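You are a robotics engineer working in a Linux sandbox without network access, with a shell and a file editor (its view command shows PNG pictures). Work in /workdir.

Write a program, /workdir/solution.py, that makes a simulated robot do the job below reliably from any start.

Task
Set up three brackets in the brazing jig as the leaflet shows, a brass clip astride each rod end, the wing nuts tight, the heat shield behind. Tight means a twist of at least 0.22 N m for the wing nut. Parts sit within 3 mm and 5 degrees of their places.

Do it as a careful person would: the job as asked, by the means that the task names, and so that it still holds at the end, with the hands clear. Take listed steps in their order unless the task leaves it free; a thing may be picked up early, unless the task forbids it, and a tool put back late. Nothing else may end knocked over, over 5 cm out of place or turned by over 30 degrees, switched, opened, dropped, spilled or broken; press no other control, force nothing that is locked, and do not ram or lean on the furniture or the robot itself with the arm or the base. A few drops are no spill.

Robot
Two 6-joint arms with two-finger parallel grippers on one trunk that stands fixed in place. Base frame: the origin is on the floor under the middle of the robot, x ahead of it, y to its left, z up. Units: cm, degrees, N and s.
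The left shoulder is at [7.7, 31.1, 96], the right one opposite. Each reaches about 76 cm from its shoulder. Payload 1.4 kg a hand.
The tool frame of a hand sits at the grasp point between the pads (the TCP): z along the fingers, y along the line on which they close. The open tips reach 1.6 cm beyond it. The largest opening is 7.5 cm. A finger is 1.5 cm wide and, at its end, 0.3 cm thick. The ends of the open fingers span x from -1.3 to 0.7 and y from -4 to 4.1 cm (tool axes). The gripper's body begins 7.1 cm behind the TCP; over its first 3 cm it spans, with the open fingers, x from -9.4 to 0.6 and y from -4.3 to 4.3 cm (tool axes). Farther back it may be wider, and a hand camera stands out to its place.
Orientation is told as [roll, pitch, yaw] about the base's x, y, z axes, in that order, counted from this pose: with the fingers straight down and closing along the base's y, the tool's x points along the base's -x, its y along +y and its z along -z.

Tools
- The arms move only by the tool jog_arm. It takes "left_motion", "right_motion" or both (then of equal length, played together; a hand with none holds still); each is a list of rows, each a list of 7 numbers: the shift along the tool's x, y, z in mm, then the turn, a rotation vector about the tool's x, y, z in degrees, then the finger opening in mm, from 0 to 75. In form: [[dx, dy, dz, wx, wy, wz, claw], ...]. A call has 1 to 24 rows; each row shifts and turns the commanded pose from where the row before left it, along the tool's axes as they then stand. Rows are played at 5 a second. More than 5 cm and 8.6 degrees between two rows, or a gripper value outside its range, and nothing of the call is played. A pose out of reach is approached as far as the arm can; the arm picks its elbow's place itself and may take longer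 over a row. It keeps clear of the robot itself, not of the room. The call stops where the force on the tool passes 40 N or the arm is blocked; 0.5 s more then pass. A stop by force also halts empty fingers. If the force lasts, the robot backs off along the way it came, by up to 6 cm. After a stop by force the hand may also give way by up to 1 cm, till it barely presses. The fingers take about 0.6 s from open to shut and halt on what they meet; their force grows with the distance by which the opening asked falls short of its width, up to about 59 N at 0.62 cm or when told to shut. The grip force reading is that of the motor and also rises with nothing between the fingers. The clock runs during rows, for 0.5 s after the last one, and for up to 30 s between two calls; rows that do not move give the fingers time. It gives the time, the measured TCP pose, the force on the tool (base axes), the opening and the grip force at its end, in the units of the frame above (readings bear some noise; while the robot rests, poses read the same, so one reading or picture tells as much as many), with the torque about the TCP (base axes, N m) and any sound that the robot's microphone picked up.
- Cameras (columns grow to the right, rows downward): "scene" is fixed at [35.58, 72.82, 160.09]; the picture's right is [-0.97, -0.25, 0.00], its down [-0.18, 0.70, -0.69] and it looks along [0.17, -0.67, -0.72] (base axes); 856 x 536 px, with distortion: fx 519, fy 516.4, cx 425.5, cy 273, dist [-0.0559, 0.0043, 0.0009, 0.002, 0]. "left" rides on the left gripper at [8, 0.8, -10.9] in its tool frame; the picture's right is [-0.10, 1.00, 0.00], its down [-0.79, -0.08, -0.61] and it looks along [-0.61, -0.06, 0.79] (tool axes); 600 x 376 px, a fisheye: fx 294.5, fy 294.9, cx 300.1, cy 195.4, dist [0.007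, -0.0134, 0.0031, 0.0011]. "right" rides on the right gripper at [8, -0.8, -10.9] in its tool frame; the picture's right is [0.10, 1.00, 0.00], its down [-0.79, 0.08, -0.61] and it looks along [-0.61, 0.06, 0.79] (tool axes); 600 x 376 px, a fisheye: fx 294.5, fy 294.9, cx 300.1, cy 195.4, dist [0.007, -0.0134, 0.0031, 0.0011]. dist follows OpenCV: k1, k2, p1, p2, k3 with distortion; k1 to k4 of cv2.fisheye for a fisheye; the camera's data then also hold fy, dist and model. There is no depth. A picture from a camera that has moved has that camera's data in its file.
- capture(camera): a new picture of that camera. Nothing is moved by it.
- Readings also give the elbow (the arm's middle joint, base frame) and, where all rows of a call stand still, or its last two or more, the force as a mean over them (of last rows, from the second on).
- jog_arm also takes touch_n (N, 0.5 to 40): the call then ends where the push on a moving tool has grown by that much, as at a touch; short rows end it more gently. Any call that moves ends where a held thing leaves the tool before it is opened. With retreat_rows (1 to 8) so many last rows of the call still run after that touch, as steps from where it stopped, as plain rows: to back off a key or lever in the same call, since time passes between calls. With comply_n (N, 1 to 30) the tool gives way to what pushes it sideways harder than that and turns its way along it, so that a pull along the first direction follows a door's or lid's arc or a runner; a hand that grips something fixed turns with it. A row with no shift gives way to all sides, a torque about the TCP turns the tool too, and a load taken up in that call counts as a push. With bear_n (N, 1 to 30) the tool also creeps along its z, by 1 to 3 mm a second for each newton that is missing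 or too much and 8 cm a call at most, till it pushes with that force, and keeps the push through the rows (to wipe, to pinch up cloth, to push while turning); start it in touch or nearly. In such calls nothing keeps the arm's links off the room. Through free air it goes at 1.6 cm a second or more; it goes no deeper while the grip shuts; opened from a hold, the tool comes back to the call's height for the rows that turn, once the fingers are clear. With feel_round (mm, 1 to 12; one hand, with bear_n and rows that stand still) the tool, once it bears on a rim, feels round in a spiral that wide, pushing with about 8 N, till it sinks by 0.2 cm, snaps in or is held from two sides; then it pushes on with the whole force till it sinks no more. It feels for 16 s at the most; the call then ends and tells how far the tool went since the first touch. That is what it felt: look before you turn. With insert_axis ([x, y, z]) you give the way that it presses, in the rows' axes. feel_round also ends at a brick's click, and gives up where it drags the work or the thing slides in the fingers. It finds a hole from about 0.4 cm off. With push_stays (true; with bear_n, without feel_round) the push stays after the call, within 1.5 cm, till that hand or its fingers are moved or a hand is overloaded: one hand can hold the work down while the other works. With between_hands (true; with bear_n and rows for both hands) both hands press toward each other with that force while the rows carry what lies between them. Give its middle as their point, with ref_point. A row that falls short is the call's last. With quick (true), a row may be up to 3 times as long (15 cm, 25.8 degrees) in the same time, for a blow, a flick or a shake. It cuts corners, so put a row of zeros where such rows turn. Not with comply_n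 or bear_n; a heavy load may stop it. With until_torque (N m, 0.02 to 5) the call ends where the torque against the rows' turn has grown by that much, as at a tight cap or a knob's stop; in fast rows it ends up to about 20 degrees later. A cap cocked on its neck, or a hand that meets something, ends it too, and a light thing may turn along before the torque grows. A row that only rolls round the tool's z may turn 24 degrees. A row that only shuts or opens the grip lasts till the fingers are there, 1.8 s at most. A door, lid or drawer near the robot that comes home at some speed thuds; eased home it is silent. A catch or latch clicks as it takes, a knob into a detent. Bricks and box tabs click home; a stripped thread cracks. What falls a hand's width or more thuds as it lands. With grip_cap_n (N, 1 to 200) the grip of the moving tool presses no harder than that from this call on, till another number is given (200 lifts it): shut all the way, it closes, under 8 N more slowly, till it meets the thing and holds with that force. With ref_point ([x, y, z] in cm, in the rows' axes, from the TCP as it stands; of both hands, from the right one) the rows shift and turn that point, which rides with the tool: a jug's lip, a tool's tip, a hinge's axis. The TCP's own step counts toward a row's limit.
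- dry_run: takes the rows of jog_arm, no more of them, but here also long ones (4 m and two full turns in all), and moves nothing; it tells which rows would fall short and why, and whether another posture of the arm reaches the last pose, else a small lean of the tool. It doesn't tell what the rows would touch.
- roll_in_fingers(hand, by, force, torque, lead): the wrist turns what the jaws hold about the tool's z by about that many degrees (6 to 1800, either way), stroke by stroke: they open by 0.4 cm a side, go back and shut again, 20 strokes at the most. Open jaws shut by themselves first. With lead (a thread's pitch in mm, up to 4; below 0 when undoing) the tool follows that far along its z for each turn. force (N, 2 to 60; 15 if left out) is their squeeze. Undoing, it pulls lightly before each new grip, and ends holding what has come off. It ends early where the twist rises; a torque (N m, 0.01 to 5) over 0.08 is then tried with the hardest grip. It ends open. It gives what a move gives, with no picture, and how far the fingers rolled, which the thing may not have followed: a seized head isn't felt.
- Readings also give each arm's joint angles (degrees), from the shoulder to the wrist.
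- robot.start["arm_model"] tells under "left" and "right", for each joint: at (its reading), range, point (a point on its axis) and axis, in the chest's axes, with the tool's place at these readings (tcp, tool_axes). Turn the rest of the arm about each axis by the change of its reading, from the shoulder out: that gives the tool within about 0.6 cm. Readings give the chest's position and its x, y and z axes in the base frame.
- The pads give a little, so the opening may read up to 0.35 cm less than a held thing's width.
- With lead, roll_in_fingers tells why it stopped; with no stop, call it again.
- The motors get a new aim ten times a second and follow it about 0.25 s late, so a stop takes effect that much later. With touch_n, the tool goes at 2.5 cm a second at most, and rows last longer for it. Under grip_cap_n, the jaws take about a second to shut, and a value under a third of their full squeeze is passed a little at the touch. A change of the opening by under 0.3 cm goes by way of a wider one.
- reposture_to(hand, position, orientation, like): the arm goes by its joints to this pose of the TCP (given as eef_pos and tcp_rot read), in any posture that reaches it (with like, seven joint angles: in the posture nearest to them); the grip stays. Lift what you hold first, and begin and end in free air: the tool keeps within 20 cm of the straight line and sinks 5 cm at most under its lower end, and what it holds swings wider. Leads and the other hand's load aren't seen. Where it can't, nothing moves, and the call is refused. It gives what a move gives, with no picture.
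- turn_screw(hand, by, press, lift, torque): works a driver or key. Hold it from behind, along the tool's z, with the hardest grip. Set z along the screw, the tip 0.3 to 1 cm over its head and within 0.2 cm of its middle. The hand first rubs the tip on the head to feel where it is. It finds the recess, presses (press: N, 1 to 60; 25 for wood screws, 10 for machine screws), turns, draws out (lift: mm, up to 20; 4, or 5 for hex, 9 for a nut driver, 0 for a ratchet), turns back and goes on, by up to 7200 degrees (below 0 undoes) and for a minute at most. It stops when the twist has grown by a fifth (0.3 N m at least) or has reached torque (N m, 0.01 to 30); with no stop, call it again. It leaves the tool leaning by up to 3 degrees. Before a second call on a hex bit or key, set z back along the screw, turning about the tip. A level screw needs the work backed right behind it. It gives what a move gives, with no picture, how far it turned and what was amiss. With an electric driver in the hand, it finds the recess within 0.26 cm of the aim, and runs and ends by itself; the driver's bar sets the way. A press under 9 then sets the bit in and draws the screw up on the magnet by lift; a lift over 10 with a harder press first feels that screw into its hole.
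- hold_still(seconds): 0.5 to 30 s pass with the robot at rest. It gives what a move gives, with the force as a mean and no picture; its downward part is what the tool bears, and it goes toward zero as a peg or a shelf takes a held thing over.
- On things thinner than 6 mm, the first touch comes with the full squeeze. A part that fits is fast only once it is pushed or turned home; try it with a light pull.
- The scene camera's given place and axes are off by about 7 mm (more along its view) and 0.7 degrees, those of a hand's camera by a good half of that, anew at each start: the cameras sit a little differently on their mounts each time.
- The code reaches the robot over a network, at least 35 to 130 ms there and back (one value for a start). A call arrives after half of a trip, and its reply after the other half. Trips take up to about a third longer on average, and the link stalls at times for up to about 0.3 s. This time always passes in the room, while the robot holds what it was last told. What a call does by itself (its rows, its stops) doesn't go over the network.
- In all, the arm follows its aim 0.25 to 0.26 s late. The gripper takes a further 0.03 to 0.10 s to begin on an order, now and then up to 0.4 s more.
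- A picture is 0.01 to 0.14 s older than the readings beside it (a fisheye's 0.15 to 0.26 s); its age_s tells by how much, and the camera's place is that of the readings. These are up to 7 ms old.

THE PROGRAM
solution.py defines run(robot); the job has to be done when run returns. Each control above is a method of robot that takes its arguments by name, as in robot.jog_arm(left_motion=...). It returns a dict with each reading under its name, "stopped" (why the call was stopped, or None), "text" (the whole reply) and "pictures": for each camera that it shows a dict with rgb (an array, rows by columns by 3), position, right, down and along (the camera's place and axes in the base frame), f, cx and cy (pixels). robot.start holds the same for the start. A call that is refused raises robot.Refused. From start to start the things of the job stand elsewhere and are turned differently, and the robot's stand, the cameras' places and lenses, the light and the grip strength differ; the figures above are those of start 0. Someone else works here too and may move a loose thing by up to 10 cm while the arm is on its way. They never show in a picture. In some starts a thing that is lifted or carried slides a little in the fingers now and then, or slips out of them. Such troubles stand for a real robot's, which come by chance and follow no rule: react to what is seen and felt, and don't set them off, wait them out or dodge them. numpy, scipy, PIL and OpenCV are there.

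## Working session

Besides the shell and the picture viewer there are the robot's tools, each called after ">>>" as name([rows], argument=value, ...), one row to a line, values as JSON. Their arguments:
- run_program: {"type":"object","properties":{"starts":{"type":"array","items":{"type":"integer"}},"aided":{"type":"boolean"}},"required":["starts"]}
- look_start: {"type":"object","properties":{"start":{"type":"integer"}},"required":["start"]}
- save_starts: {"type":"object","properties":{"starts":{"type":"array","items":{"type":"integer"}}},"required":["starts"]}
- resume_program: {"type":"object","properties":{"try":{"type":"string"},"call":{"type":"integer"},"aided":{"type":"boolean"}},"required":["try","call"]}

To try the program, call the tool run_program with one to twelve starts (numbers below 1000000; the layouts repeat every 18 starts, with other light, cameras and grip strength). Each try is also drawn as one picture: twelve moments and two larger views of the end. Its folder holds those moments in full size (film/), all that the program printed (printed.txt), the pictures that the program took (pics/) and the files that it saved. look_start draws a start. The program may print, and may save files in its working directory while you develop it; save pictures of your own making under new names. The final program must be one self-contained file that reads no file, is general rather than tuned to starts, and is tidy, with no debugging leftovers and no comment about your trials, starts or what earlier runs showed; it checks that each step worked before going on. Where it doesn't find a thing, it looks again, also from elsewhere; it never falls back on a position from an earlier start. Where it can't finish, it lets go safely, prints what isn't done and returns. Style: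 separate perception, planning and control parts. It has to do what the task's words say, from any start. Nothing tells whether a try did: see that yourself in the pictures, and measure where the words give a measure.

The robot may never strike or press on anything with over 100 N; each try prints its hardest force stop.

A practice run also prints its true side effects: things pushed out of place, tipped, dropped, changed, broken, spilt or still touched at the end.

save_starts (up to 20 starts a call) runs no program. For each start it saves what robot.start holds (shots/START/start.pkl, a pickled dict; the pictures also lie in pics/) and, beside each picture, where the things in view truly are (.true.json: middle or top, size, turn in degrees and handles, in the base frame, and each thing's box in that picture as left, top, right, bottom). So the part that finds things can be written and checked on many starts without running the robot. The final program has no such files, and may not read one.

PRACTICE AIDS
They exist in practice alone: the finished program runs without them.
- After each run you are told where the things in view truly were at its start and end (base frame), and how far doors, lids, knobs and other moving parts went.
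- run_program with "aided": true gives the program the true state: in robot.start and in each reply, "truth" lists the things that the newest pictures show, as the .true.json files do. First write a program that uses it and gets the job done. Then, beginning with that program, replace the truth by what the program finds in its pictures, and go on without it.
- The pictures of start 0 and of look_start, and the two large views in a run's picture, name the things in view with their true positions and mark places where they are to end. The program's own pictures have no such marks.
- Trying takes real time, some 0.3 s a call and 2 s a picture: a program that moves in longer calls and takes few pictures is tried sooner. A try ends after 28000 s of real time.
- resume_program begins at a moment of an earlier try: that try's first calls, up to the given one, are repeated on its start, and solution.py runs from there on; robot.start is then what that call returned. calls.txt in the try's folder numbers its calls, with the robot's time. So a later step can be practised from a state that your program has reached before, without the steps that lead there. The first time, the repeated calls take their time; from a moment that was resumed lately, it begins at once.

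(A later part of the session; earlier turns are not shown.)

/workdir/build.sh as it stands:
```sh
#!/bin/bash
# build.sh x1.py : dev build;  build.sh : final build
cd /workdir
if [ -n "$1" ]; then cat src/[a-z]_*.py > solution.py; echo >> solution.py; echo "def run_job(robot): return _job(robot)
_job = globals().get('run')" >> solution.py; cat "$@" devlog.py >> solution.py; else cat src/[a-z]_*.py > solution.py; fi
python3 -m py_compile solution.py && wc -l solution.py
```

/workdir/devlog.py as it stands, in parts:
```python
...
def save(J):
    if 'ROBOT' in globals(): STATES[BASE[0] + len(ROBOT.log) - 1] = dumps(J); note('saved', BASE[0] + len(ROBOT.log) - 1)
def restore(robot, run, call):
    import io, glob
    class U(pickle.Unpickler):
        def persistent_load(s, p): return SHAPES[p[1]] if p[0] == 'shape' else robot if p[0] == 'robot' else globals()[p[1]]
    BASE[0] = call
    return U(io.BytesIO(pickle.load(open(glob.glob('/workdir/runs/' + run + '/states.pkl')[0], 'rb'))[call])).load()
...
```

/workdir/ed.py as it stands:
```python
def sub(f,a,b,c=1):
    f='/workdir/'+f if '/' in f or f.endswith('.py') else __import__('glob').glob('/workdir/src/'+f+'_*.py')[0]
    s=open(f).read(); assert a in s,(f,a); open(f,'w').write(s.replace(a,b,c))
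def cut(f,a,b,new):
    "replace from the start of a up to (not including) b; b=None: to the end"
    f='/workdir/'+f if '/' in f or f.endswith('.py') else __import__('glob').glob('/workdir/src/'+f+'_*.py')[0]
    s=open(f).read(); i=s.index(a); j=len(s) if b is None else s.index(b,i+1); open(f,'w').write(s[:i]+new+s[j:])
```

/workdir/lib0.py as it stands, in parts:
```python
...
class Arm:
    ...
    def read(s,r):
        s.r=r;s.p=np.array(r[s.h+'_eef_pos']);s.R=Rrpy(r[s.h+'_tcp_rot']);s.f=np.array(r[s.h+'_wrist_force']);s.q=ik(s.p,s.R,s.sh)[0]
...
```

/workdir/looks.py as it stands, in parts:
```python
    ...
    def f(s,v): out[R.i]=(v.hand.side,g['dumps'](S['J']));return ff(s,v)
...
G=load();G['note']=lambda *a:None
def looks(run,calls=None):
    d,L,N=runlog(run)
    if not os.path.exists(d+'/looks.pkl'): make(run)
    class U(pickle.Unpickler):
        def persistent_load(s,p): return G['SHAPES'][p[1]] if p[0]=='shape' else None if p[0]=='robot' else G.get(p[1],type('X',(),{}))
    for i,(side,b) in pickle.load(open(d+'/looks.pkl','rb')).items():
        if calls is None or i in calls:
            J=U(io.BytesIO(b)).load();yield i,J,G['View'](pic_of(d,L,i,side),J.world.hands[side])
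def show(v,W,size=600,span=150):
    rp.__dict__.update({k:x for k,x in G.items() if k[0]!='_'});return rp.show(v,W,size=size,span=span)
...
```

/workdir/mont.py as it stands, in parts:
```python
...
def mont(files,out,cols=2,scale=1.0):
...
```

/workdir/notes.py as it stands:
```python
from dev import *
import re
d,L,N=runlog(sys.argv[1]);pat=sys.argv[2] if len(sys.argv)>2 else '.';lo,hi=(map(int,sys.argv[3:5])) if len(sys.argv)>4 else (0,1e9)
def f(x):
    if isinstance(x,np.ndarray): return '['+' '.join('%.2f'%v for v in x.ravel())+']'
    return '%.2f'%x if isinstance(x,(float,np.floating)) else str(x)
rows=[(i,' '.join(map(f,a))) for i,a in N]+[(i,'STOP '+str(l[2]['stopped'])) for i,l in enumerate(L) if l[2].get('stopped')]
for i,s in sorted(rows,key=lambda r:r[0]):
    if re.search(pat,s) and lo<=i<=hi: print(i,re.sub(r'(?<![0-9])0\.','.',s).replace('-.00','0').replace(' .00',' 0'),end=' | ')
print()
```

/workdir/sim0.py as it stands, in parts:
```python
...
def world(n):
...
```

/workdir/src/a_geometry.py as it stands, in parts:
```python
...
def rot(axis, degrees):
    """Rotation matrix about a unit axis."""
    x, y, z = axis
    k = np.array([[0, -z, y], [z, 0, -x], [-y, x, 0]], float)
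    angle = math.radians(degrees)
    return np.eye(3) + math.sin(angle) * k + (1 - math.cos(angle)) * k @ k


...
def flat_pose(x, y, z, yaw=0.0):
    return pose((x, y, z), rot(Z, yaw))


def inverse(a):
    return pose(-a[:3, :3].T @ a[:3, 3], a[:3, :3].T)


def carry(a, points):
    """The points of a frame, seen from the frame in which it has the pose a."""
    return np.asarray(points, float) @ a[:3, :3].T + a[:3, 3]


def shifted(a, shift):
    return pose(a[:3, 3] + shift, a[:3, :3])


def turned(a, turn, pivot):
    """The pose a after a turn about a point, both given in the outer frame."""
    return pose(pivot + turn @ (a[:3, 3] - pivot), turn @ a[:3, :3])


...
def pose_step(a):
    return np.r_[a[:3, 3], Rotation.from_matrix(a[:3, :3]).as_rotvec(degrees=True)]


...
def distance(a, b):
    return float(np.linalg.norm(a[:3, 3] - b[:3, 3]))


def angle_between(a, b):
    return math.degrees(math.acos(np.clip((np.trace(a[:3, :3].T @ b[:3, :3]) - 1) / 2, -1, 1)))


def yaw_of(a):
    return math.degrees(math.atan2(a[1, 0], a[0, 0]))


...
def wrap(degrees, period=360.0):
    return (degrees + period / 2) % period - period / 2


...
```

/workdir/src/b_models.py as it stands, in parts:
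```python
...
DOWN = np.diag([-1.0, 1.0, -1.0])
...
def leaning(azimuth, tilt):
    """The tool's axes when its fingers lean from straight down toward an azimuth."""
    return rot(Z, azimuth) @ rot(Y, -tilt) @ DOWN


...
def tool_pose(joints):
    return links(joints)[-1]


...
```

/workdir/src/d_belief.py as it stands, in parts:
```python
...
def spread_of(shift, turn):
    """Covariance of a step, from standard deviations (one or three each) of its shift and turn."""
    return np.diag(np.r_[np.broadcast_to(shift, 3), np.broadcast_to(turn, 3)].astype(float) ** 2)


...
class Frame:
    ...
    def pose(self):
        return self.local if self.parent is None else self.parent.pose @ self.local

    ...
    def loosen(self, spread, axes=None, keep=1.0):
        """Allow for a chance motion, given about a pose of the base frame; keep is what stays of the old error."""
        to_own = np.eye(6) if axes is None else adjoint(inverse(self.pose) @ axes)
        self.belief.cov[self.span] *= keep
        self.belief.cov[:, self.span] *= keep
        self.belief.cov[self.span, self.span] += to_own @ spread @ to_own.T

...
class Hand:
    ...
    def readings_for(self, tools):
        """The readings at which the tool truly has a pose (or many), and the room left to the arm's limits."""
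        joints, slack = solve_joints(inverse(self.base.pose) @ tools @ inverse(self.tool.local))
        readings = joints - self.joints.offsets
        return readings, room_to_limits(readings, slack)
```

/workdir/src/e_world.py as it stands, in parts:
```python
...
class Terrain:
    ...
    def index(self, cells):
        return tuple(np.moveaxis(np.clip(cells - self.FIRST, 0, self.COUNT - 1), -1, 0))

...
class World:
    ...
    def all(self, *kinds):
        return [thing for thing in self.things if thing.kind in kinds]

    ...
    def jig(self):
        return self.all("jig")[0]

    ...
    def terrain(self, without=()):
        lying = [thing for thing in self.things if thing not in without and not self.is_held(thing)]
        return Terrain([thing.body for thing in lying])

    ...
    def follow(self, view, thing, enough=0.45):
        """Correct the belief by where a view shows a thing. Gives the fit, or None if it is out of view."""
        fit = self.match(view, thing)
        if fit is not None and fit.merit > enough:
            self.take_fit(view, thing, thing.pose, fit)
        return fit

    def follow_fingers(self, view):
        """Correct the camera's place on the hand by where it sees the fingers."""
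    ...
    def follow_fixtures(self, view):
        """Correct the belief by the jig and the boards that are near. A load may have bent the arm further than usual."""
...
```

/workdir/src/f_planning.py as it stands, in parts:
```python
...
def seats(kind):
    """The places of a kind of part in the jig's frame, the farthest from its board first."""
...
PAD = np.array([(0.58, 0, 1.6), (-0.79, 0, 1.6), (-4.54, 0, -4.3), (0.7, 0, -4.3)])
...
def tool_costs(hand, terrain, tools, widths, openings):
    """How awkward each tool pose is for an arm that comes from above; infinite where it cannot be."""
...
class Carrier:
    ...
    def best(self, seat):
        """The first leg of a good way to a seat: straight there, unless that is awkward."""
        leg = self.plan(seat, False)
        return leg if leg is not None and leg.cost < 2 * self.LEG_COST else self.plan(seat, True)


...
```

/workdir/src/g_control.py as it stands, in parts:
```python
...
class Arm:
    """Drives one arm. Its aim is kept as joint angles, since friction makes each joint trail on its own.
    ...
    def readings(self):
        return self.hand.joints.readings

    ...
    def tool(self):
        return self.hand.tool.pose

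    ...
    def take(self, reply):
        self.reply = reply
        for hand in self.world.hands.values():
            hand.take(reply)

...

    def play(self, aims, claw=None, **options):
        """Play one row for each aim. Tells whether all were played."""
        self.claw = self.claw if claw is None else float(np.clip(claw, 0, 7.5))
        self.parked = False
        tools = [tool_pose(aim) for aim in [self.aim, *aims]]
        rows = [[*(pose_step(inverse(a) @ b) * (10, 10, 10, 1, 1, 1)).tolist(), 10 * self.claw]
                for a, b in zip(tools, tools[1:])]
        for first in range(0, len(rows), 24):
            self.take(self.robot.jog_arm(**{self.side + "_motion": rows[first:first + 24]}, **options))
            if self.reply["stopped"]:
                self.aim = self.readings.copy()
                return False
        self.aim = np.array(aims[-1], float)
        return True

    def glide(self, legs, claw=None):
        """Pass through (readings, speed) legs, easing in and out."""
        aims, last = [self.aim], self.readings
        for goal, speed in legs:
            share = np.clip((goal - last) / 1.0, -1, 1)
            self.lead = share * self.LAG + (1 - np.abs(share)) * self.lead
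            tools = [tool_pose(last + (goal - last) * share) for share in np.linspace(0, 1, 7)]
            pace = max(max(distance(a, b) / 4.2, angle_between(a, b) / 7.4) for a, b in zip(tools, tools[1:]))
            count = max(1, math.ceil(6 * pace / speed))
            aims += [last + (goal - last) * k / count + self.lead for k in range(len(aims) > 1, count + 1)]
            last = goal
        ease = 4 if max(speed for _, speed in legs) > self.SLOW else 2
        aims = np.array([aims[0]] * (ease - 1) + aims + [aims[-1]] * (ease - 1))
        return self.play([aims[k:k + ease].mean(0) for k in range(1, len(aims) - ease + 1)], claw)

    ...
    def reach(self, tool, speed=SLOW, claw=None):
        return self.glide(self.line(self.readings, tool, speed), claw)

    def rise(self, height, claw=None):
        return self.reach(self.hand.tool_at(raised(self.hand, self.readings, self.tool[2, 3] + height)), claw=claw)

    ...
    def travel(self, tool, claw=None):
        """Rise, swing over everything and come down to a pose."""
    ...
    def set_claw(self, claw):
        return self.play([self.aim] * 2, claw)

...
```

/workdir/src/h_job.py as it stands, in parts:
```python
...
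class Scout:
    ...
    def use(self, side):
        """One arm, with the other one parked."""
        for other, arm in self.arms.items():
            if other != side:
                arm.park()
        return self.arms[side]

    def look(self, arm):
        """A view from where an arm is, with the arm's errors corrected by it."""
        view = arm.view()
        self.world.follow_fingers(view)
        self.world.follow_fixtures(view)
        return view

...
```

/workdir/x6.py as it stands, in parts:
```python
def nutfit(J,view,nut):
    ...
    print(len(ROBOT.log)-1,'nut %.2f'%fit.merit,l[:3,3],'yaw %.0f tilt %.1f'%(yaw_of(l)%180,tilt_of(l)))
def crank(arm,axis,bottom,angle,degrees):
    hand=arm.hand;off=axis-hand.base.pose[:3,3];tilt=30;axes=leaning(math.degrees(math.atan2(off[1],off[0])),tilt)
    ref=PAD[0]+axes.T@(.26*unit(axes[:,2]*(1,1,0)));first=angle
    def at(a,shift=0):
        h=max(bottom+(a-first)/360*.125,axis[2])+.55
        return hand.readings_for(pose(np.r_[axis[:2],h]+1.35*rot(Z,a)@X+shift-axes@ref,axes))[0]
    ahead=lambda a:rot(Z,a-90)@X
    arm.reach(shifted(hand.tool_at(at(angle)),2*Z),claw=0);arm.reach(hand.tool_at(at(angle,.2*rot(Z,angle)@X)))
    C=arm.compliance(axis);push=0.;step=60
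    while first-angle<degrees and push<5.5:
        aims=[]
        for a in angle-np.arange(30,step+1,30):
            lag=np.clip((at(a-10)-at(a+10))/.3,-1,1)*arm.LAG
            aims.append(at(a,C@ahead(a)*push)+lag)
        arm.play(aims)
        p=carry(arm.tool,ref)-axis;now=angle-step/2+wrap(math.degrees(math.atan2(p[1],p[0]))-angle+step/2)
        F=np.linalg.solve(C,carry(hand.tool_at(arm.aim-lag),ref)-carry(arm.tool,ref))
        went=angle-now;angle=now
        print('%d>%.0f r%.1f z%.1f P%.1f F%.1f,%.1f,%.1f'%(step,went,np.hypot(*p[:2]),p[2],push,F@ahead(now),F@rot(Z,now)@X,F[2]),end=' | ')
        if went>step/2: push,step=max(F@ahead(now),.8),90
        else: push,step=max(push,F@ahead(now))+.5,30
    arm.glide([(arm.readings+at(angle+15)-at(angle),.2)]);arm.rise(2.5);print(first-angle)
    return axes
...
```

>>> resume_program(try="018_start8", call=342)

```text
start 8: the program ran to its end; ended at 565 s after 67 calls; force stops 0; side effects: none; picture: runs/020_start8/film.png
truly, at the start (base frame, cm): sheet offcut middle [36.5, 33.6, 75.9], turned -88.0 degrees; bent rod middle [57.3, -30.9, 76.2], turned -93.0 degrees; clamp strap middle [45.3, -48.4, 75.6], turned 123.0 degrees; brass clip middle [37.1, 24.3, 75.3], turned -90.0 degrees; brass clip middle [37.1, 19.5, 75.3], turned -97.0 degrees; sheet offcut middle [44.5, 33.6, 75.9], turned -93.0 degrees; bent rod middle [56.7, -39.1, 76.2], turned -96.0 degrees; clamp strap middle [36.8, -8.6, 74.7], turned -72.0 degrees; brass clip middle [44.6, 24.3, 75.3], turned -83.0 degrees; brass clip middle [44.6, 19.5, 75.3], turned -90.0 degrees; sheet offcut middle [52.5, 33.7, 75.9], turned -89.0 degrees; bent rod middle [56.2, -47.3, 76.2], turned -92.0 degrees; clamp strap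 middle [43.1, -55.8, 74.7], turned -158.0 degrees; brass clip middle [52.1, 24.4, 75.3], turned -76.0 degrees; brass clip middle [52.1, 19.6, 75.3], turned -83.0 degrees; heat shield middle [61.0, 28.6, 78.7], turned -90.0 degrees
truly, at the end (base frame, cm): sheet offcut middle [44.4, -17.2, 82.1], turned -90.0 degrees; bent rod middle [50.5, -17.1, 82.5], turned -90.0 degrees; clamp strap middle [50.7, 6.0, 83.1], turned 91.0 degrees; brass clip middle [37.1, 24.3, 75.3], turned -90.0 degrees; brass clip middle [37.1, 19.5, 75.3], turned -97.0 degrees; sheet offcut middle [44.4, -5.6, 82.1], turned -90.0 degrees; bent rod middle [50.5, -5.6, 82.5], turned -90.0 degrees; clamp strap middle [36.8, -8.6, 74.7], turned -72.0 degrees; brass clip middle [44.6, 24.3, 75.3], turned -83.0 degrees; brass clip middle [44.6, 19.5, 75.3], turned -90.0 degrees; sheet offcut middle [44.4, 5.9, 82.1], turned -89.0 degrees; bent rod middle [50.5, 5.9, 82.5], turned -90.0 degrees; clamp strap middle [43.1, -55.8, 74.7], turned -158.0 degrees; brass clip middle [52.1, 24.4, 75.3], turned -76.0 degrees; brass clip middle [52.1, 19.6, 75.3], turned -83.0 degrees; heat shield middle [61.0, 28.6, 78.7], turned -90.0 degrees
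60>53 r1.6 z1.2 P0.0 F0.5,-0.5,-0.6 | 90>17 r0.9 z1.1 P0.8 F3.2,-2.0,-2.4 | 30>52 r1.3 z2.5 P3.7 F4.4,2.2,-3.1 | 90>208 r1.6 z0.5 P4.4 F-4.5,-0.2,-2.7 | 90>116 r1.9 z1.4 P0.8 F0.0,-0.5,-0.1 | 90>66 r1.3 z1.1 P0.8 F1.7,0.1,-0.8 | 90>6 r1.2 z1.1 P1.7 F1.7,-3.2,0.4 | 30>23 r1.4 z1.3 P2.2 F2.4,0.0,-0.6 | 90>-1 r1.2 z1.3 P2.4 F1.6,-4.4,0.9 | 30>20 r1.3 z1.4 P2.9 F3.0,0.3,-1.2 | 90>14 r0.2 z1.3 P3.0 F2.3,-2.7,-0.0 | 30>54 r0.6 z1.4 P3.5 F1.2,2.3,-2.2 | 90>160 r0.3 z1.6 P1.2 F-1.2,1.3,0.1 | 90>103 r0.7 z1.4 P0.8 F0.8,2.2,-2.3 | 90>40 r0.6 z1.4 P0.8 F1.5,0.3,-1.1 | 929.8357528930746
22 nut 0.83 [0.11 0.09 0.62] yaw 13 tilt 0.7
60>63 r1.5 z1.0 P0.0 F-0.1,-0.2,0.2 | 90>23 r0.7 z1.4 P0.8 F2.4,-2.0,-1.9 | 30>53 r0.8 z1.9 P2.9 F2.7,1.6,-1.2 | 90>125 r2.2 z1.4 P2.7 F1.3,-0.0,0.3 | 90>16 r1.0 z1.6 P1.3 F2.3,-2.4,0.6 | 30>17 r1.4 z1.4 P2.8 F2.8,-0.5,-0.6 | 90>197 r0.8 z1.6 P2.8 F-2.4,1.2,-0.1 | 90>91 r1.9 z1.7 P0.8 F0.9,-0.2,-1.0 | 90>17 r1.4 z1.3 P0.9 F1.9,-2.4,0.5 | 30>11 r1.3 z1.4 P2.4 F2.7,-0.3,-0.9 | 30>4 r1.3 z1.4 P3.2 F3.5,-1.0,-0.8 | 30>3 r1.3 z1.3 P4.0 F4.2,-1.6,-0.5 | 30>6 r1.2 z1.3 P4.7 F4.8,-1.5,-0.6 | 30>3 r1.1 z1.2 P5.3 F5.4,-2.1,-0.4 | 630.7044477331485
43 nut 0.74 [0.11 0.08 0.56] yaw 5 tilt 0.5
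60>57 r1.7 z1.5 P0.0 F0.1,-0.1,-0.8 | 90>11 r1.3 z1.6 P0.8 F1.8,-2.2,0.1 | 30>13 r1.1 z1.6 P2.3 F2.4,0.2,-1.5 | 30>7 r0.9 z1.5 P2.9 F3.0,-0.2,-1.2 | 30>38 r0.6 z1.2 P3.5 F2.8,1.7,-1.0 | 90>187 r0.6 z1.7 P2.8 F-1.8,1.7,-0.4 | 90>104 r1.7 z1.1 P0.8 F0.3,-0.4,0.3 | 90>10 r1.4 z1.4 P0.8 F1.8,-2.6,0.5 | 30>10 r1.3 z1.5 P2.3 F2.6,-0.3,-1.2 | 30>6 r1.3 z1.5 P3.1 F3.2,-0.8,-1.1 | 30>5 r1.2 z1.4 P3.7 F3.9,-1.2,-0.9 | 30>20 r1.1 z1.4 P4.4 F4.1,0.0,-1.2 | 90>163 r2.4 z0.6 P4.1 F-0.3,1.1,-0.6 | 90>71 r1.0 z1.0 P0.8 F1.8,0.2,-1.0 | 90>37 r0.9 z1.0 P1.8 F2.9,-1.1,-1.3 | 30>7 r0.9 z1.0 P3.4 F4.2,-0.4,-1.2 | 30>11 r0.8 z1.0 P4.7 F5.3,-0.4,-1.3 | 755.5069077245872
67 nut 0.73 [0.09 0.08 0.53] yaw 54 tilt 0.6
real 86 cpu 3 calls 68
```

```bash
cd /workdir
python3 - <<'E'
s=open('x6.py').read()
s=s[:s.index('def crank')]+'''def grip_at(axis,azimuth,tilt):
    axes=leaning(azimuth,tilt);t=math.tan(math.radians(tilt))
    return pose(axis+.45*Z-min(.25*(1/t-t),.6)*rot(Z,azimuth)@X-axes@PAD[0],axes)
def sweep(W,nut,axis):
    T=W.terrain([nut]);best=(0,)
    az=np.arange(-150,151,5)
    for (side,hand),tilt in itertools.product(W.hands.items(),range(15,55,5)):
        tools=np.array([grip_at(axis,a,tilt) for a in az]);ok=np.isfinite(tool_costs(hand,T,tools,np.full(len(az),1.7),np.full(len(az),5.5)))&(hand.readings_for(tools)[1]>5)
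        for good,run in itertools.groupby(zip(ok,az),lambda p:p[0]):
            run=[a for _,a in run]
            if good and min(run[-1]-run[0],150)-tilt/2>best[0]: best=(min(run[-1]-run[0],150)-tilt/2,side,tilt,run[-1],max(run[0],run[-1]-150))
    return best[1:]
def main(robot):
    J=restore(robot,'018_start8',342);W=J.world;H=J.handler;seat=lambda:W.jig.pose@seats('nut')[0]
    nut=min(W.all('nut'),key=lambda t:distance(t.pose,seat()))
    side,tilt,a0,a1=sweep(W,nut,seat()[:3,3]);print(side,tilt,a0,a1);arm=J.scout.use(side);hand=arm.hand
    axis=lambda:np.r_[seat()[:2,3],nut.pose[2,3]]
    arm.travel(shifted(grip_at(axis(),a0,tilt),2.5*Z),5.8);nutfit(J,J.scout.look(arm),nut)
    arm.reach(grip_at(axis(),a0,tilt))
    def way(a,b,step):
        q=[hand.readings_for(grip_at(axis(),x,tilt))[0] for x in np.linspace(a,b,1+math.ceil(abs(a-b)/step))]
        return [n+np.clip(n-m,-1,1)*arm.LAG for m,n in zip(q,q[1:])]
    def rows(aims,claw):
        tools=[tool_pose(a) for a in [arm.aim,*aims]];arm.aim=aims[-1];arm.claw=claw
        return [[*(pose_step(inverse(a)@b)*(10,10,10,1,1,1)).tolist(),10*claw] for a,b in zip(tools,tools[1:])]
    def jog(r,**k):
        t=arm.reply['clock'];arm.take(robot.jog_arm(**{side+'_motion':r},**k));r=arm.reply
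        print('%.1fs w%.2f g%.0f az%.0f'%(r['clock']-t,hand.opening,r[side+'_grip_force'],yaw_of(arm.tool@pose(turn=DOWN))),arm.aim-arm.readings,r['stopped'] or '',r.get('sound') or '')
    for k in range(3):
        jog(rows([arm.aim],0),grip_cap_n=20);jog(rows(way(a0,a1,8),0),until_torque=.25)
        jog(rows([arm.aim],5.8)+rows(way(a1,a0,20),5.8),quick=True);nutfit(J,J.scout.look(arm),nut)
    for k in range(4):
        for n in range(2):
            r=rows([arm.aim],0)+rows(way(a0,a1,17),0);r+=rows([arm.aim]*2,0)[:1]+rows([arm.aim],5.8)+rows(way(a1,a0,22),5.8);jog(r,quick=True)
        nutfit(J,J.scout.look(arm),nut);save(J)
        if nut.pose[2,3]-seat()[2,3]<.12: break
'''
open('x6.py','w').write(s)
E
./build.sh x6.py
```

```text
1857 solution.py
```

>>> resume_program(try="018_start8", call=342)

```text
start 8: the program ran to its end; ended at 505 s after 8 calls; force stops 0; side effects: wing nut is still touched; picture: runs/021_start8/film.png
truly, at the start (base frame, cm): sheet offcut middle [36.5, 33.6, 75.9], turned -88.0 degrees; bent rod middle [57.3, -30.9, 76.2], turned -93.0 degrees; clamp strap middle [45.3, -48.4, 75.6], turned 123.0 degrees; brass clip middle [37.1, 24.3, 75.3], turned -90.0 degrees; brass clip middle [37.1, 19.5, 75.3], turned -97.0 degrees; sheet offcut middle [44.5, 33.6, 75.9], turned -93.0 degrees; bent rod middle [56.7, -39.1, 76.2], turned -96.0 degrees; clamp strap middle [36.8, -8.6, 74.7], turned -72.0 degrees; brass clip middle [44.6, 24.3, 75.3], turned -83.0 degrees; brass clip middle [44.6, 19.5, 75.3], turned -90.0 degrees; sheet offcut middle [52.5, 33.7, 75.9], turned -89.0 degrees; bent rod middle [56.2, -47.3, 76.2], turned -92.0 degrees; clamp strap middle [43.1, -55.8, 74.7], turned -158.0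 degrees; brass clip middle [52.1, 24.4, 75.3], turned -76.0 degrees; brass clip middle [52.1, 19.6, 75.3], turned -83.0 degrees; heat shield middle [61.0, 28.6, 78.7], turned -90.0 degrees
truly, at the end (base frame, cm): sheet offcut middle [44.4, -17.2, 82.1], turned -90.0 degrees; bent rod middle [50.5, -17.1, 82.5], turned -90.0 degrees; clamp strap middle [50.7, 6.0, 83.1], turned 91.0 degrees; brass clip middle [37.1, 24.3, 75.3], turned -90.0 degrees; brass clip middle [37.1, 19.5, 75.3], turned -97.0 degrees; sheet offcut middle [44.4, -5.6, 82.1], turned -90.0 degrees; bent rod middle [50.5, -5.6, 82.5], turned -90.0 degrees; clamp strap middle [36.8, -8.6, 74.7], turned -72.0 degrees; brass clip middle [44.6, 24.3, 75.3], turned -83.0 degrees; brass clip middle [44.6, 19.5, 75.3], turned -90.0 degrees; sheet offcut middle [44.4, 5.9, 82.1], turned -89.0 degrees; bent rod middle [50.5, 5.9, 82.5], turned -90.0 degrees; clamp strap middle [43.1, -55.8, 74.7], turned -158.0 degrees; brass clip middle [52.1, 24.4, 75.3], turned -76.0 degrees; brass clip middle [52.1, 19.6, 75.3], turned -83.0 degrees; heat shield middle [61.0, 28.6, 78.7], turned -90.0 degrees
left 35 45 -100
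5 nut 0.72 [0.11 0.07 0.67] yaw 134 tilt 0.1
2.2s w3.80 g18 az45 [-0.08 -0.87  1.84 -1.44  0.04 -0.33]  
Traceback (most recent call last):
  File "solution.py", line 1797, in jog
    t=arm.reply['clock'];arm.take(robot.jog_arm(**{side+'_motion':r},**k));r=arm.reply
                                  ~~~~~~~~~~~~~^^^^^^^^^^^^^^^^^^^^^^^^^^
  File "solution.py", line 1822, in f
    r = getattr(s._r, n)(**k); s.log.append((n, k, s.thin(r))); return r
Refused: row 1 steps farther than a row can; nothing moved
real 15 cpu 1 calls 8
```

```bash
cd /workdir; sed -i 's/way(a0,a1,8)/way(a0,a1,6.5)/; s/way(a1,a0,22)/way(a1,a0,21)/' x6.py; ./build.sh x6.py
```

```text
1857 solution.py
```

>>> resume_program(try="018_start8", call=342)

```text
start 8: the program ran to its end; ended at 569 s after 33 calls; force stops 0; side effects: wing nut is still touched; picture: runs/022_start8/film.png
truly, at the start (base frame, cm): sheet offcut middle [36.5, 33.6, 75.9], turned -88.0 degrees; bent rod middle [57.3, -30.9, 76.2], turned -93.0 degrees; clamp strap middle [45.3, -48.4, 75.6], turned 123.0 degrees; brass clip middle [37.1, 24.3, 75.3], turned -90.0 degrees; brass clip middle [37.1, 19.5, 75.3], turned -97.0 degrees; sheet offcut middle [44.5, 33.6, 75.9], turned -93.0 degrees; bent rod middle [56.7, -39.1, 76.2], turned -96.0 degrees; clamp strap middle [36.8, -8.6, 74.7], turned -72.0 degrees; brass clip middle [44.6, 24.3, 75.3], turned -83.0 degrees; brass clip middle [44.6, 19.5, 75.3], turned -90.0 degrees; sheet offcut middle [52.5, 33.7, 75.9], turned -89.0 degrees; bent rod middle [56.2, -47.3, 76.2], turned -92.0 degrees; clamp strap middle [43.1, -55.8, 74.7], turned -158.0 degrees; brass clip middle [52.1, 24.4, 75.3], turned -76.0 degrees; brass clip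 middle [52.1, 19.6, 75.3], turned -83.0 degrees; heat shield middle [61.0, 28.6, 78.7], turned -90.0 degrees
truly, at the end (base frame, cm): sheet offcut middle [44.4, -17.2, 82.1], turned -90.0 degrees; bent rod middle [50.5, -17.1, 82.5], turned -90.0 degrees; clamp strap middle [50.7, 5.9, 83.1], turned 89.0 degrees; brass clip middle [37.1, 24.3, 75.3], turned -90.0 degrees; brass clip middle [37.1, 19.5, 75.3], turned -97.0 degrees; sheet offcut middle [44.4, -5.6, 82.1], turned -90.0 degrees; bent rod middle [50.5, -5.6, 82.5], turned -90.0 degrees; clamp strap middle [36.8, -8.6, 74.7], turned -72.0 degrees; brass clip middle [44.6, 24.3, 75.3], turned -83.0 degrees; brass clip middle [44.6, 19.5, 75.3], turned -90.0 degrees; sheet offcut middle [44.4, 5.9, 82.1], turned -89.0 degrees; bent rod middle [50.5, 5.9, 82.5], turned -89.0 degrees; clamp strap middle [43.1, -55.8, 74.7], turned -158.0 degrees; brass clip middle [52.1, 24.4, 75.3], turned -76.0 degrees; brass clip middle [52.1, 19.6, 75.3], turned -83.0 degrees; heat shield middle [61.0, 28.6, 78.7], turned -90.0 degrees
left 35 45 -100
5 nut 0.76 [0.11 0.06 0.68] yaw 130 tilt 0.9
2.2s w3.81 g16 az45 [-0.11 -0.87  1.81 -1.59  0.55 -0.31]  
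6.8s w3.83 g17 az-97 [ 0.1  -0.65 -0.8  -0.19 -2.22  2.32]  
2.6s w5.80 g0 az42 [-0.03  0.32 -0.8   4.24  1.51 -4.59]  
11 nut 0.81 [0.1  0.09 0.68] yaw 47 tilt 0.5
4.6s w1.61 g16 az46 [-0.02  0.5  -1.35  2.09  0.63 -0.13]  
7.6s w1.58 g19 az-97 [ 0.31 -0.91 -0.44  0.15 -2.94  2.  ]  
2.7s w5.78 g0 az43 [ 0.06  0.02 -0.    1.45  0.94 -2.26]  
16 nut 0.77 [0.1  0.08 0.61] yaw 104 tilt 0.2
4.8s w1.52 g16 az46 [ 0.16  0.12 -0.19  0.98  0.49  0.21]  
6.0s w1.54 g19 az-97 [ 0.29 -1.17 -0.52 -0.46 -2.57  2.11]  
2.8s w5.82 g0 az42 [-0.14  0.05  0.15  2.95  1.2  -4.6 ]  
21 nut 0.76 [0.08 0.08 0.56] yaw 109 tilt 0.2
8.8s w5.78 g0 az43 [-0.03 -0.22  0.1   0.34 -0.11 -1.74]  
3.3s w1.99 g1 az8 [ -2.9   21.34 -39.78  42.71  16.06 -43.84] stopped in row 6 (left hand): the held thing left the tool; the commanded pose is now the measured one 
25 nut 0.71 [ 0.09 -0.01  0.45] yaw 9 tilt 0.9
3.5s w0.00 g13 az-106 [ -14.72   -8.24   12.59  -11.8    71.98 -165.15]  
1.0s w0.00 g12 az-110 [ -14.63   -8.49   12.85  -12.01   72.08 -168.11]  
29 nut 0.49 [ 0.09 -0.01  0.29] yaw 65 tilt 1.2
1.8s w0.00 g12 az-117 [ -14.94   -6.68   13.68   -8.73   73.56 -170.15]  
1.0s w0.00 g12 az-117 [ -14.99   -7.02   13.87   -9.29   73.63 -171.03]  
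33 nut 0.39 [ 0.13 -0.01 -0.18] yaw 25 tilt 2.9
real 109 cpu 7 calls 34
```

```bash
cd /workdir; python3 - <<'E'
from ed import *
cut('g','    def play(self, aims','    def glide','''    def play(self, aims, claw=None, **options):
        """Play one row for each aim, or more if it is far. Tells whether all were played."""
        self.claw = self.claw if claw is None else float(np.clip(claw, 0, 7.5))
        self.parked = False
        tools, longest = [tool_pose(self.aim)], 2.9 if options.get("quick") else 0.97
        for a, b in zip([self.aim, *aims], aims):
            pace = max(distance(tool_pose(a), tool_pose(b)) / 5.0, angle_between(tool_pose(a), tool_pose(b)) / 8.6)
            count = math.ceil(1.3 * pace / longest) if pace > longest else 1
            tools += [tool_pose(aim) for aim in np.linspace(a, b, count + 1)[1:]]
        rows = [[*(pose_step(inverse(a) @ b) * (10, 10, 10, 1, 1, 1)).tolist(), 10 * self.claw]
                for a, b in zip(tools, tools[1:])]
        for first in range(0, len(rows), 24):
            self.take(self.robot.jog_arm(**{self.side + "_motion": rows[first:first + 24]}, **options))
            if self.reply["stopped"]:
                self.aim = self.readings.copy()
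                return False
        self.aim = np.array(aims[-1], float)
        return True

''')
s=open('x6.py').read()
s=s[:s.index('def main')]+'''def main(robot):
    J=restore(robot,'018_start8',342);W=J.world;H=J.handler;seat=lambda:W.jig.pose@seats('nut')[0]
    nut=min(W.all('nut'),key=lambda t:distance(t.pose,seat()))
    side,tilt,a0,a1=sweep(W,nut,seat()[:3,3]);arm=J.scout.use(side);hand=arm.hand
    axis=lambda:np.r_[seat()[:2,3],max(nut.pose[2,3],seat()[2,3])]
    arm.travel(shifted(grip_at(axis(),a0,tilt),2.5*Z),5.8);nutfit(J,J.scout.look(arm),nut)
    arm.reach(grip_at(axis(),a0,tilt));Q=lambda x:hand.readings_for(grip_at(axis(),x,tilt))[0]
    az=lambda:yaw_of(arm.tool@pose(turn=DOWN))
    def way(a,b,step):
        q=[Q(x) for x in np.linspace(a,b,1+math.ceil(abs(a-b)/step))]
        return [n+np.clip(n-m,-1,1)*arm.LAG for m,n in zip(q,q[1:])]
    def torque():
        d=(Q(az()-1)-Q(az()+1))/2;return np.radians(arm.STIFFNESS*(arm.aim-arm.readings))@d-np.radians(arm.STIFFNESS*arm.LAG)@abs(d)
    def say(t0):
        r=arm.reply;print('%.1fs w%.2f az%.0f T%.2f m%.2f'%(r['clock']-t0,hand.opening,az(),torque(),r[side+'_moment'][2]),r['stopped'] or '',r.get('sound') or '')
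    def back(): arm.play([arm.aim]+way(az(),a0,20),5.8,quick=True)
    while nut.pose[2,3]-seat()[2,3]>.16:
        for n in range(2):
            t=arm.reply['clock'];arm.play([arm.aim]+way(az(),a1,14),0,quick=True,until_torque=.6);say(t);back()
        nutfit(J,J.scout.look(arm),nut);save(J)
    for k in range(5):
        t=arm.reply['clock'];arm.set_claw(0);done=not arm.play(way(az(),a1,5),until_torque=.2);say(t);print('turn' in arm.reply['text'] and arm.reply['text'][:300])
        if done: break
        back();nutfit(J,J.scout.look(arm),nut);save(J)
    a=az();save(J)
    for k in range(14):
        t=arm.reply['clock'];arm.play(way(a,a-4,4));a-=4;say(t)
        if torque()>2.5 or a<a1: break
    arm.play([arm.readings]);back();nutfit(J,J.scout.look(arm),nut);arm.rise(3)
'''
open('x6.py','w').write(s)
E
./build.sh x6.py
```

```text
1866 solution.py
```

>>> resume_program(try="018_start8", call=342)

```text
start 8: the program ran to its end; ended at 642 s after 75 calls; force stops 0; side effects: none; picture: runs/023_start8/film.png
truly, at the start (base frame, cm): sheet offcut middle [36.5, 33.6, 75.9], turned -88.0 degrees; bent rod middle [57.3, -30.9, 76.2], turned -93.0 degrees; clamp strap middle [45.3, -48.4, 75.6], turned 123.0 degrees; brass clip middle [37.1, 24.3, 75.3], turned -90.0 degrees; brass clip middle [37.1, 19.5, 75.3], turned -97.0 degrees; sheet offcut middle [44.5, 33.6, 75.9], turned -93.0 degrees; bent rod middle [56.7, -39.1, 76.2], turned -96.0 degrees; clamp strap middle [36.8, -8.6, 74.7], turned -72.0 degrees; brass clip middle [44.6, 24.3, 75.3], turned -83.0 degrees; brass clip middle [44.6, 19.5, 75.3], turned -90.0 degrees; sheet offcut middle [52.5, 33.7, 75.9], turned -89.0 degrees; bent rod middle [56.2, -47.3, 76.2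], turned -92.0 degrees; clamp strap middle [43.1, -55.8, 74.7], turned -158.0 degrees; brass clip middle [52.1, 24.4, 75.3], turned -76.0 degrees; brass clip middle [52.1, 19.6, 75.3], turned -83.0 degrees; heat shield middle [61.0, 28.6, 78.7], turned -90.0 degrees
truly, at the end (base frame, cm): sheet offcut middle [44.4, -17.2, 82.1], turned -90.0 degrees; bent rod middle [50.5, -17.1, 82.5], turned -90.0 degrees; clamp strap middle [50.6, 5.9, 83.1], turned 93.0 degrees; brass clip middle [37.1, 24.3, 75.3], turned -90.0 degrees; brass clip middle [37.1, 19.5, 75.3], turned -97.0 degrees; sheet offcut middle [44.4, -5.6, 82.1], turned -90.0 degrees; bent rod middle [50.5, -5.6, 82.5], turned -90.0 degrees; clamp strap middle [36.8, -8.6, 74.7], turned -72.0 degrees; brass clip middle [44.6, 24.3, 75.3], turned -83.0 degrees; brass clip middle [44.6, 19.5, 75.3], turned -90.0 degrees; sheet offcut middle [44.4, 5.9, 82.1], turned -89.0 degrees; bent rod middle [50.5, 5.9, 82.5], turned -90.0 degrees; clamp strap middle [43.1, -55.8, 74.7], turned -158.0 degrees; brass clip middle [52.1, 24.4, 75.3], turned -76.0 degrees; brass clip middle [52.1, 19.6, 75.3], turned -83.0 degrees; heat shield middle [61.0, 28.6, 78.7], turned -90.0 degrees
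5 nut 0.74 [0.11 0.06 0.69] yaw 134 tilt 0.4
3.2s w3.75 az-93 T3.18 m0.15  
3.4s w1.47 az-94 T5.68 m0.15  
12 nut 0.80 [0.1  0.06 0.6 ] yaw 91 tilt 0.5
4.5s w1.47 az-95 T3.39 m0.16  
3.5s w1.47 az-95 T2.07 m0.14  
18 nut 0.77 [0.07 0.04 0.51] yaw 119 tilt 1.2
4.0s w3.55 az-95 T5.52 m0.17  
3.2s w1.48 az-96 T3.87 m0.20  
24 nut 0.80 [0.06 0.06 0.44] yaw 96 tilt 0.6
4.5s w1.47 az-96 T1.13 m0.18  
3.5s w1.47 az-94 T2.93 m0.16  
30 nut 0.79 [0.05 0.04 0.32] yaw 106 tilt 0.2
4.4s w1.48 az-95 T2.25 m0.12  
3.4s w1.47 az-94 T2.37 m0.16  
36 nut 0.78 [0.05 0.03 0.2 ] yaw 108 tilt 0.3
4.2s w1.47 az-95 T1.73 m0.18  
3.5s w1.46 az-95 T1.33 m0.16  
42 nut 0.77 [0.03 0.03 0.09] yaw 128 tilt 0.4
12.8s w3.73 az-97 T0.56 m0.15  
clock: 599.6
left_eef_pos: [50.15, 7.66, 84.69]
left_tcp_rot: [-9.3, -32.9, -94.7]
left_wrist_force: [-13.9, 1.2, -7.8]
left_moment: [0.37, 1.1, 0.15]
left_gripper_width: 3.73
left_grip_force: 59.9
left_joint angles: [20.2, 61.5, 0.0, 42.9, 76.4, 56.0, -77.5]
left_elbow: [29.7, 21.29, 108.61]
right_
48 nut 0.76 [0.04 0.03 0.05] yaw 29 tilt 0.7
11.6s w1.48 az-96 T2.93 m0.28  
clock: 614.9
left_eef_pos: [50.28, 7.87, 84.49]
left_tcp_rot: [-8.9, -31.7, -94.4]
left_wrist_force: [-13.2, 1.1, -10.7]
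left_moment: [0.46, 0.88, 0.28]
left_gripper_width: 1.48
left_grip_force: 59.9
left_joint angles: [20.3, 61.3, 0.0, 43.5, 75.6, 57.2, -76.7]
left_elbow: [29.58, 21.31, 108.68]
rig
54 nut 0.78 [ 0.07  0.06 -0.01] yaw 68 tilt 0.5
5.4s w1.47 az18 T-0.51 m-0.29 stopped in row 7 (left hand): the torque grew by the amount asked; the commanded pose is now the measured one 
clock: 623.9
left_eef_pos: [50.36, 6.84, 85.04]
left_tcp_rot: [6.1, -31.1, 13.7]
left_wrist_force: [-7.4, 6.6, -0.1]
left_moment: [0.08, -0.19, -0.29]
left_gripper_width: 1.47
left_grip_force: 60.0
left_joint angles: [32.9, 45.9, 0.0, 71.3, 44.8, 116.5, 44.1]
left_elbow: [23.59, 18.6, 114.41]
right_
0.7s w1.47 az17 T-0.06 m0.28  
0.8s w1.47 az13 T-0.59 m0.26  
0.8s w1.47 az10 T0.06 m0.34  
0.8s w1.47 az6 T0.80 m0.33  
0.8s w1.47 az2 T-0.01 m0.42  
0.9s w1.47 az-2 T0.22 m0.40  
0.9s w1.47 az-6 T0.47 m0.43  
0.8s w1.47 az-10 T0.45 m0.51  
0.7s w1.47 az-14 T0.47 m0.49  
0.9s w1.47 az-18 T0.69 m0.56  
0.7s w1.47 az-21 T0.67 m0.61  
0.8s w1.47 az-25 T0.79 m0.64  
1.0s w1.47 az-29 T0.95 m0.71  
0.8s w1.47 az-33 T1.12 m0.72  
74 nut 0.77 [ 0.1   0.06 -0.04] yaw 169 tilt 0.6
real 223 cpu 10 calls 76
```

```bash
cd /workdir; cp x6.py x6_strokes.py; python3 notes.py 023_start8 saved; cat > t13.py <<'E'
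from looks import *
globals().update({k:v for k,v in G.items() if k[0]!='_'})
ims=[]
for i,J,v in looks('023_start8'):
    W=J.world;W.follow_fingers(v);W.follow_fixtures(v);s=[t for t in W.all('strap') if t.seat==0][0];s.loosen(spread_of((.15,.15,.03),(.3,.3,4)),keep=0);f=W.follow(v,s);print(i,'%.2f'%f.merit,pose_step(inverse(seats('strap')[0])@s.local)[[0,1,2,5]],end=' | ');ims.append(show(v,W,400,span=110))
mont([ims[k] for k in(0,3,6,7,8,9)],'v/a.png',3)
E
python3 t13.py; python3 - <<'E'
s=open('/workdir/x6.py').read()
a=s.index("    while nut.pose[2,3]-seat");s=s[:a]+'''    arm.set_claw(0);a=az()
    for k in range(40):
        t=arm.reply['clock'];arm.play(way(a,a-10,5));a-=10;print('%.0f:%.2f'%(az(),arm.reply[side+'_moment'][2]),arm.reply['stopped'] or '',arm.reply.get('sound') or '',end='|')
        if arm.reply.get('sound') or a<a1+10: break
    arm.play([arm.readings]);back();nutfit(J,J.scout.look(arm),nut);arm.rise(3)
'''
s=s.replace("'018_start8',342","'023_start8',396").replace("    arm.travel(shifted(grip_at(axis(),a0,tilt),2.5*Z),5.8);nutfit(J,J.scout.look(arm),nut)\n","")
open('/workdir/x6.py','w').write(s)
E
./build.sh x6.py
```

```text
12 saved 354 | 18 saved 360 | 24 saved 366 | 30 saved 372 | 36 saved 378 | 42 saved 384 | 48 saved 390 | 54 saved 396 | 56 saved 398 | 
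5 0.84 [0.14 0.07 0.01 0.49] | 12 0.82 [-0.01  0.    0.    5.36] | 18 0.79 [0.02 0.01 0.   5.08] | 24 0.79 [-0.01  0.01  0.01  5.27] | 30 0.78 [0.12 0.   0.01 5.24] | 36 0.81 [0.01 0.02 0.01 4.93] | 42 0.78 [0.03 0.02 0.01 4.95] | 48 0.79 [0.13 0.02 0.02 5.11] | 54 0.77 [0.04 0.02 0.01 6.18] | 74 0.77 [ 0.08 -0.01  0.    2.61] | 1857 solution.py
```

>>> resume_program(try="023_start8", call=396)

```text
start 8: the program ran to its end; ended at 643 s after 21 calls; force stops 0; side effects: none; picture: runs/024_start8/film.png
truly, at the start (base frame, cm): sheet offcut middle [36.5, 33.6, 75.9], turned -88.0 degrees; bent rod middle [57.3, -30.9, 76.2], turned -93.0 degrees; clamp strap middle [45.3, -48.4, 75.6], turned 123.0 degrees; brass clip middle [37.1, 24.3, 75.3], turned -90.0 degrees; brass clip middle [37.1, 19.5, 75.3], turned -97.0 degrees; sheet offcut middle [44.5, 33.6, 75.9], turned -93.0 degrees; bent rod middle [56.7, -39.1, 76.2], turned -96.0 degrees; clamp strap middle [36.8, -8.6, 74.7], turned -72.0 degrees; brass clip middle [44.6, 24.3, 75.3], turned -83.0 degrees; brass clip middle [44.6, 19.5, 75.3], turned -90.0 degrees; sheet offcut middle [52.5, 33.7, 75.9], turned -89.0 degrees; bent rod middle [56.2, -47.3, 76.2], turned -92.0 degrees; clamp strap middle [43.1, -55.8, 74.7], turned -158.0 degrees; brass clip middle [52.1, 24.4, 75.3], turned -76.0 degrees; brass clip middle [52.1, 19.6, 75.3], turned -83.0 degrees; heat shield middle [61.0, 28.6, 78.7], turned -90.0 degrees
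truly, at the end (base frame, cm): sheet offcut middle [44.4, -17.2, 82.1], turned -90.0 degrees; bent rod middle [50.5, -17.1, 82.5], turned -90.0 degrees; clamp strap middle [50.6, 5.9, 83.1], turned 94.0 degrees; brass clip middle [37.1, 24.3, 75.3], turned -90.0 degrees; brass clip middle [37.1, 19.5, 75.3], turned -97.0 degrees; sheet offcut middle [44.4, -5.6, 82.1], turned -90.0 degrees; bent rod middle [50.5, -5.6, 82.5], turned -90.0 degrees; clamp strap middle [36.8, -8.6, 74.7], turned -72.0 degrees; brass clip middle [44.6, 24.3, 75.3], turned -83.0 degrees; brass clip middle [44.6, 19.5, 75.3], turned -90.0 degrees; sheet offcut middle [44.4, 5.9, 82.1], turned -89.0 degrees; bent rod middle [50.5, 5.9, 82.5], turned -90.0 degrees; clamp strap middle [43.1, -55.8, 74.7], turned -158.0 degrees; brass clip middle [52.1, 24.4, 75.3], turned -76.0 degrees; brass clip middle [52.1, 19.6, 75.3], turned -83.0 degrees; heat shield middle [61.0, 28.6, 78.7], turned -90.0 degrees
38:0.21  |26:0.24  |17:0.26  |8:0.34  |-2:0.44  |-12:0.51  |-21:0.55  |-31:0.69  |-40:0.81  |-50:0.98  |-60:1.11  |-69:1.12  |-78:1.41  |-87:1.56  |20 nut 0.79 [ 0.08  0.08 -0.04] yaw 122 tilt 0.2
real 47 cpu 1 calls 22
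```

```bash
cd /workdir
cat > t15.py <<'E'
from sim0 import *
def tools_for(where,g,alpha,flip,lean,depth=1.5):
    # shield frame: x normal, y width, z up.  fingers: in-plane tilt alpha, then lean forward
    R=rot(Y,-lean)@rot(X,alpha)@leaning(90*flip,0)
    return pose(carry(where,(0,g,7.6))+R[:,2]*(depth-1.6),R)
for n in range(18):
    W=world(n);sh=W.all('shield')[0];h=W.hands['left'];dest=shifted(W.jig.pose@seats('shield')[0],2.0*Z);src=flat_pose(*sh.pose[:3,3],wrap(yaw_of(sh.pose),180))
    txt='%2d src %.0f,%.0f dst %.0f,%.0f'%(n,*src[:2,3],*dest[:2,3])
    for name,hand,gs,f in (('src',h,(0,5,9),lambda l:src),('rigid',h,(0,5,9),lambda l:turned(dest,rot(Y,-l),dest[:3,3])),('loose',h,(0,5,9),lambda l:dest),('R',W.hands['right'],(-9,),lambda l:dest)):
        txt+=' |'+name
        for g in gs:
            for lean in range(0,62,2):
                c=[(a,fl) for a in sorted(range(-60,61,15),key=abs) for fl in(1,-1)]
                ok=hand.readings_for(np.array([tools_for(f(lean),g,a,fl,lean) for a,fl in c]))[1]>3
                if ok.any(): txt+=' %d(%d%s)'%(lean,c[ok.argmax()][0],'+-'[c[ok.argmax()][1]<0]);break
            else: txt+=' X'
    print(txt)
E
python3 t15.py
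```

```text
 0 src 73,29 dst 70,-3 |src 36(-15-) 38(0-) 38(30+) |rigid 32(-60-) 30(-60-) 28(-60-) |loose 50(-45-) 44(-45-) 40(-45-) |R 36(45+)
 1 src 67,38 dst 65,3 |src 22(0-) 22(30+) 22(45+) |rigid 16(-60+) 16(-45+) 16(-45-) |loose 22(-60-) 20(-60-) 22(-45-) |R 22(60+)
 2 src 56,29 dst 56,-4 |src 0(0+) 0(0+) 0(0+) |rigid 0(-60-) 0(-45+) 0(-30+) |loose 0(-60-) 0(-45+) 0(-30+) |R 0(30-)
 3 src 63,29 dst 59,-5 |src 14(0+) 14(0-) 14(0-) |rigid 6(-60-) 4(-45+) 0(-60+) |loose 10(-60-) 6(-45+) 0(-60+) |R 6(45-)
 4 src 68,25 dst 64,-10 |src 24(0+) 24(-15-) 24(15+) |rigid 24(-60-) 20(-60-) 16(-60+) |loose 38(-60-) 28(-60-) 24(-60-) |R 22(0-)
 5 src 73,31 dst 68,-5 |src 36(-15-) 38(0-) 38(0-) |rigid 28(-60-) 24(-60-) 22(-60-) |loose 40(-60-) 34(-60-) 32(-60-) |R 30(45+)
 6 src 68,39 dst 64,6 |src 26(0-) 26(0-) 24(45+) |rigid 14(-60+) 14(-60-) 14(-60-) |loose 20(-60-) 18(-60-) 20(-45-) |R 20(60+)
 7 src 71,31 dst 65,-5 |src 32(0+) 32(0-) 32(0-) |rigid 22(-60-) 18(-60-) 16(-60-) |loose 32(-60-) 26(-60-) 24(-60-) |R 24(45+)
 8 src 61,29 dst 59,-5 |src 8(-15-) 8(0-) 8(15-) |rigid 6(-60-) 4(-45+) 0(-60+) |loose 10(-60-) 6(-45+) 0(-60+) |R 6(45-)
 9 src 65,28 dst 59,-7 |src 18(0+) 18(0-) 18(0-) |rigid 10(-60-) 6(-45+) 0(-60+) |loose 12(-60-) 8(-60-) 0(-60+) |R 8(30-)
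10 src 75,28 dst 69,-6 |src 42(-15-) 44(0-) 44(0-) |rigid 32(-60-) 28(-60-) 26(-60-) |loose 48(-60-) 40(-60-) 36(-60-) |R 32(45+)
11 src 69,33 dst 65,-0 |src 28(0+) 28(0-) 28(30+) |rigid 18(-60+) 16(-60+) 16(-45+) |loose 24(-60-) 22(-60-) 20(-60-) |R 20(60+)
12 src 72,35 dst 65,-1 |src 36(0-) 38(0-) 38(30+) |rigid 20(-60+) 18(-60+) 16(-60-) |loose 28(-60-) 24(-60-) 24(-60-) |R 24(45+)
13 src 69,39 dst 62,6 |src 28(30+) 30(30+) 32(30+) |rigid 10(-60+) 10(-60+) 12(-30+) |loose 14(-60+) 14(-60-) 14(-60-) |R 14(60+)
14 src 73,28 dst 71,-7 |src 38(0+) 38(0-) 38(15+) |rigid 36(-60-) 32(-60-) 30(-60-) |loose 58(-45-) 50(-45-) 44(-45-) |R 38(0-)
15 src 71,23 dst 70,-12 |src 32(-30-) 32(0+) 32(0-) |rigid 40(-60-) 34(-60-) 30(-60-) |loose X 54(-45-) 46(-45-) |R 34(0-)
16 src 72,29 dst 69,-5 |src 34(-15-) 34(0-) 34(0-) |rigid 30(-60-) 28(-60-) 26(-60-) |loose 46(-60-) 40(-60-) 38(-45-) |R 34(30+)
17 src 71,45 dst 66,10 |src 34(30+) 36(45+) 38(45+) |rigid 18(-45-) 18(-45-) 18(-45-) |loose 24(-60-) 24(-45-) 24(-30-) |R 28(60+)
```

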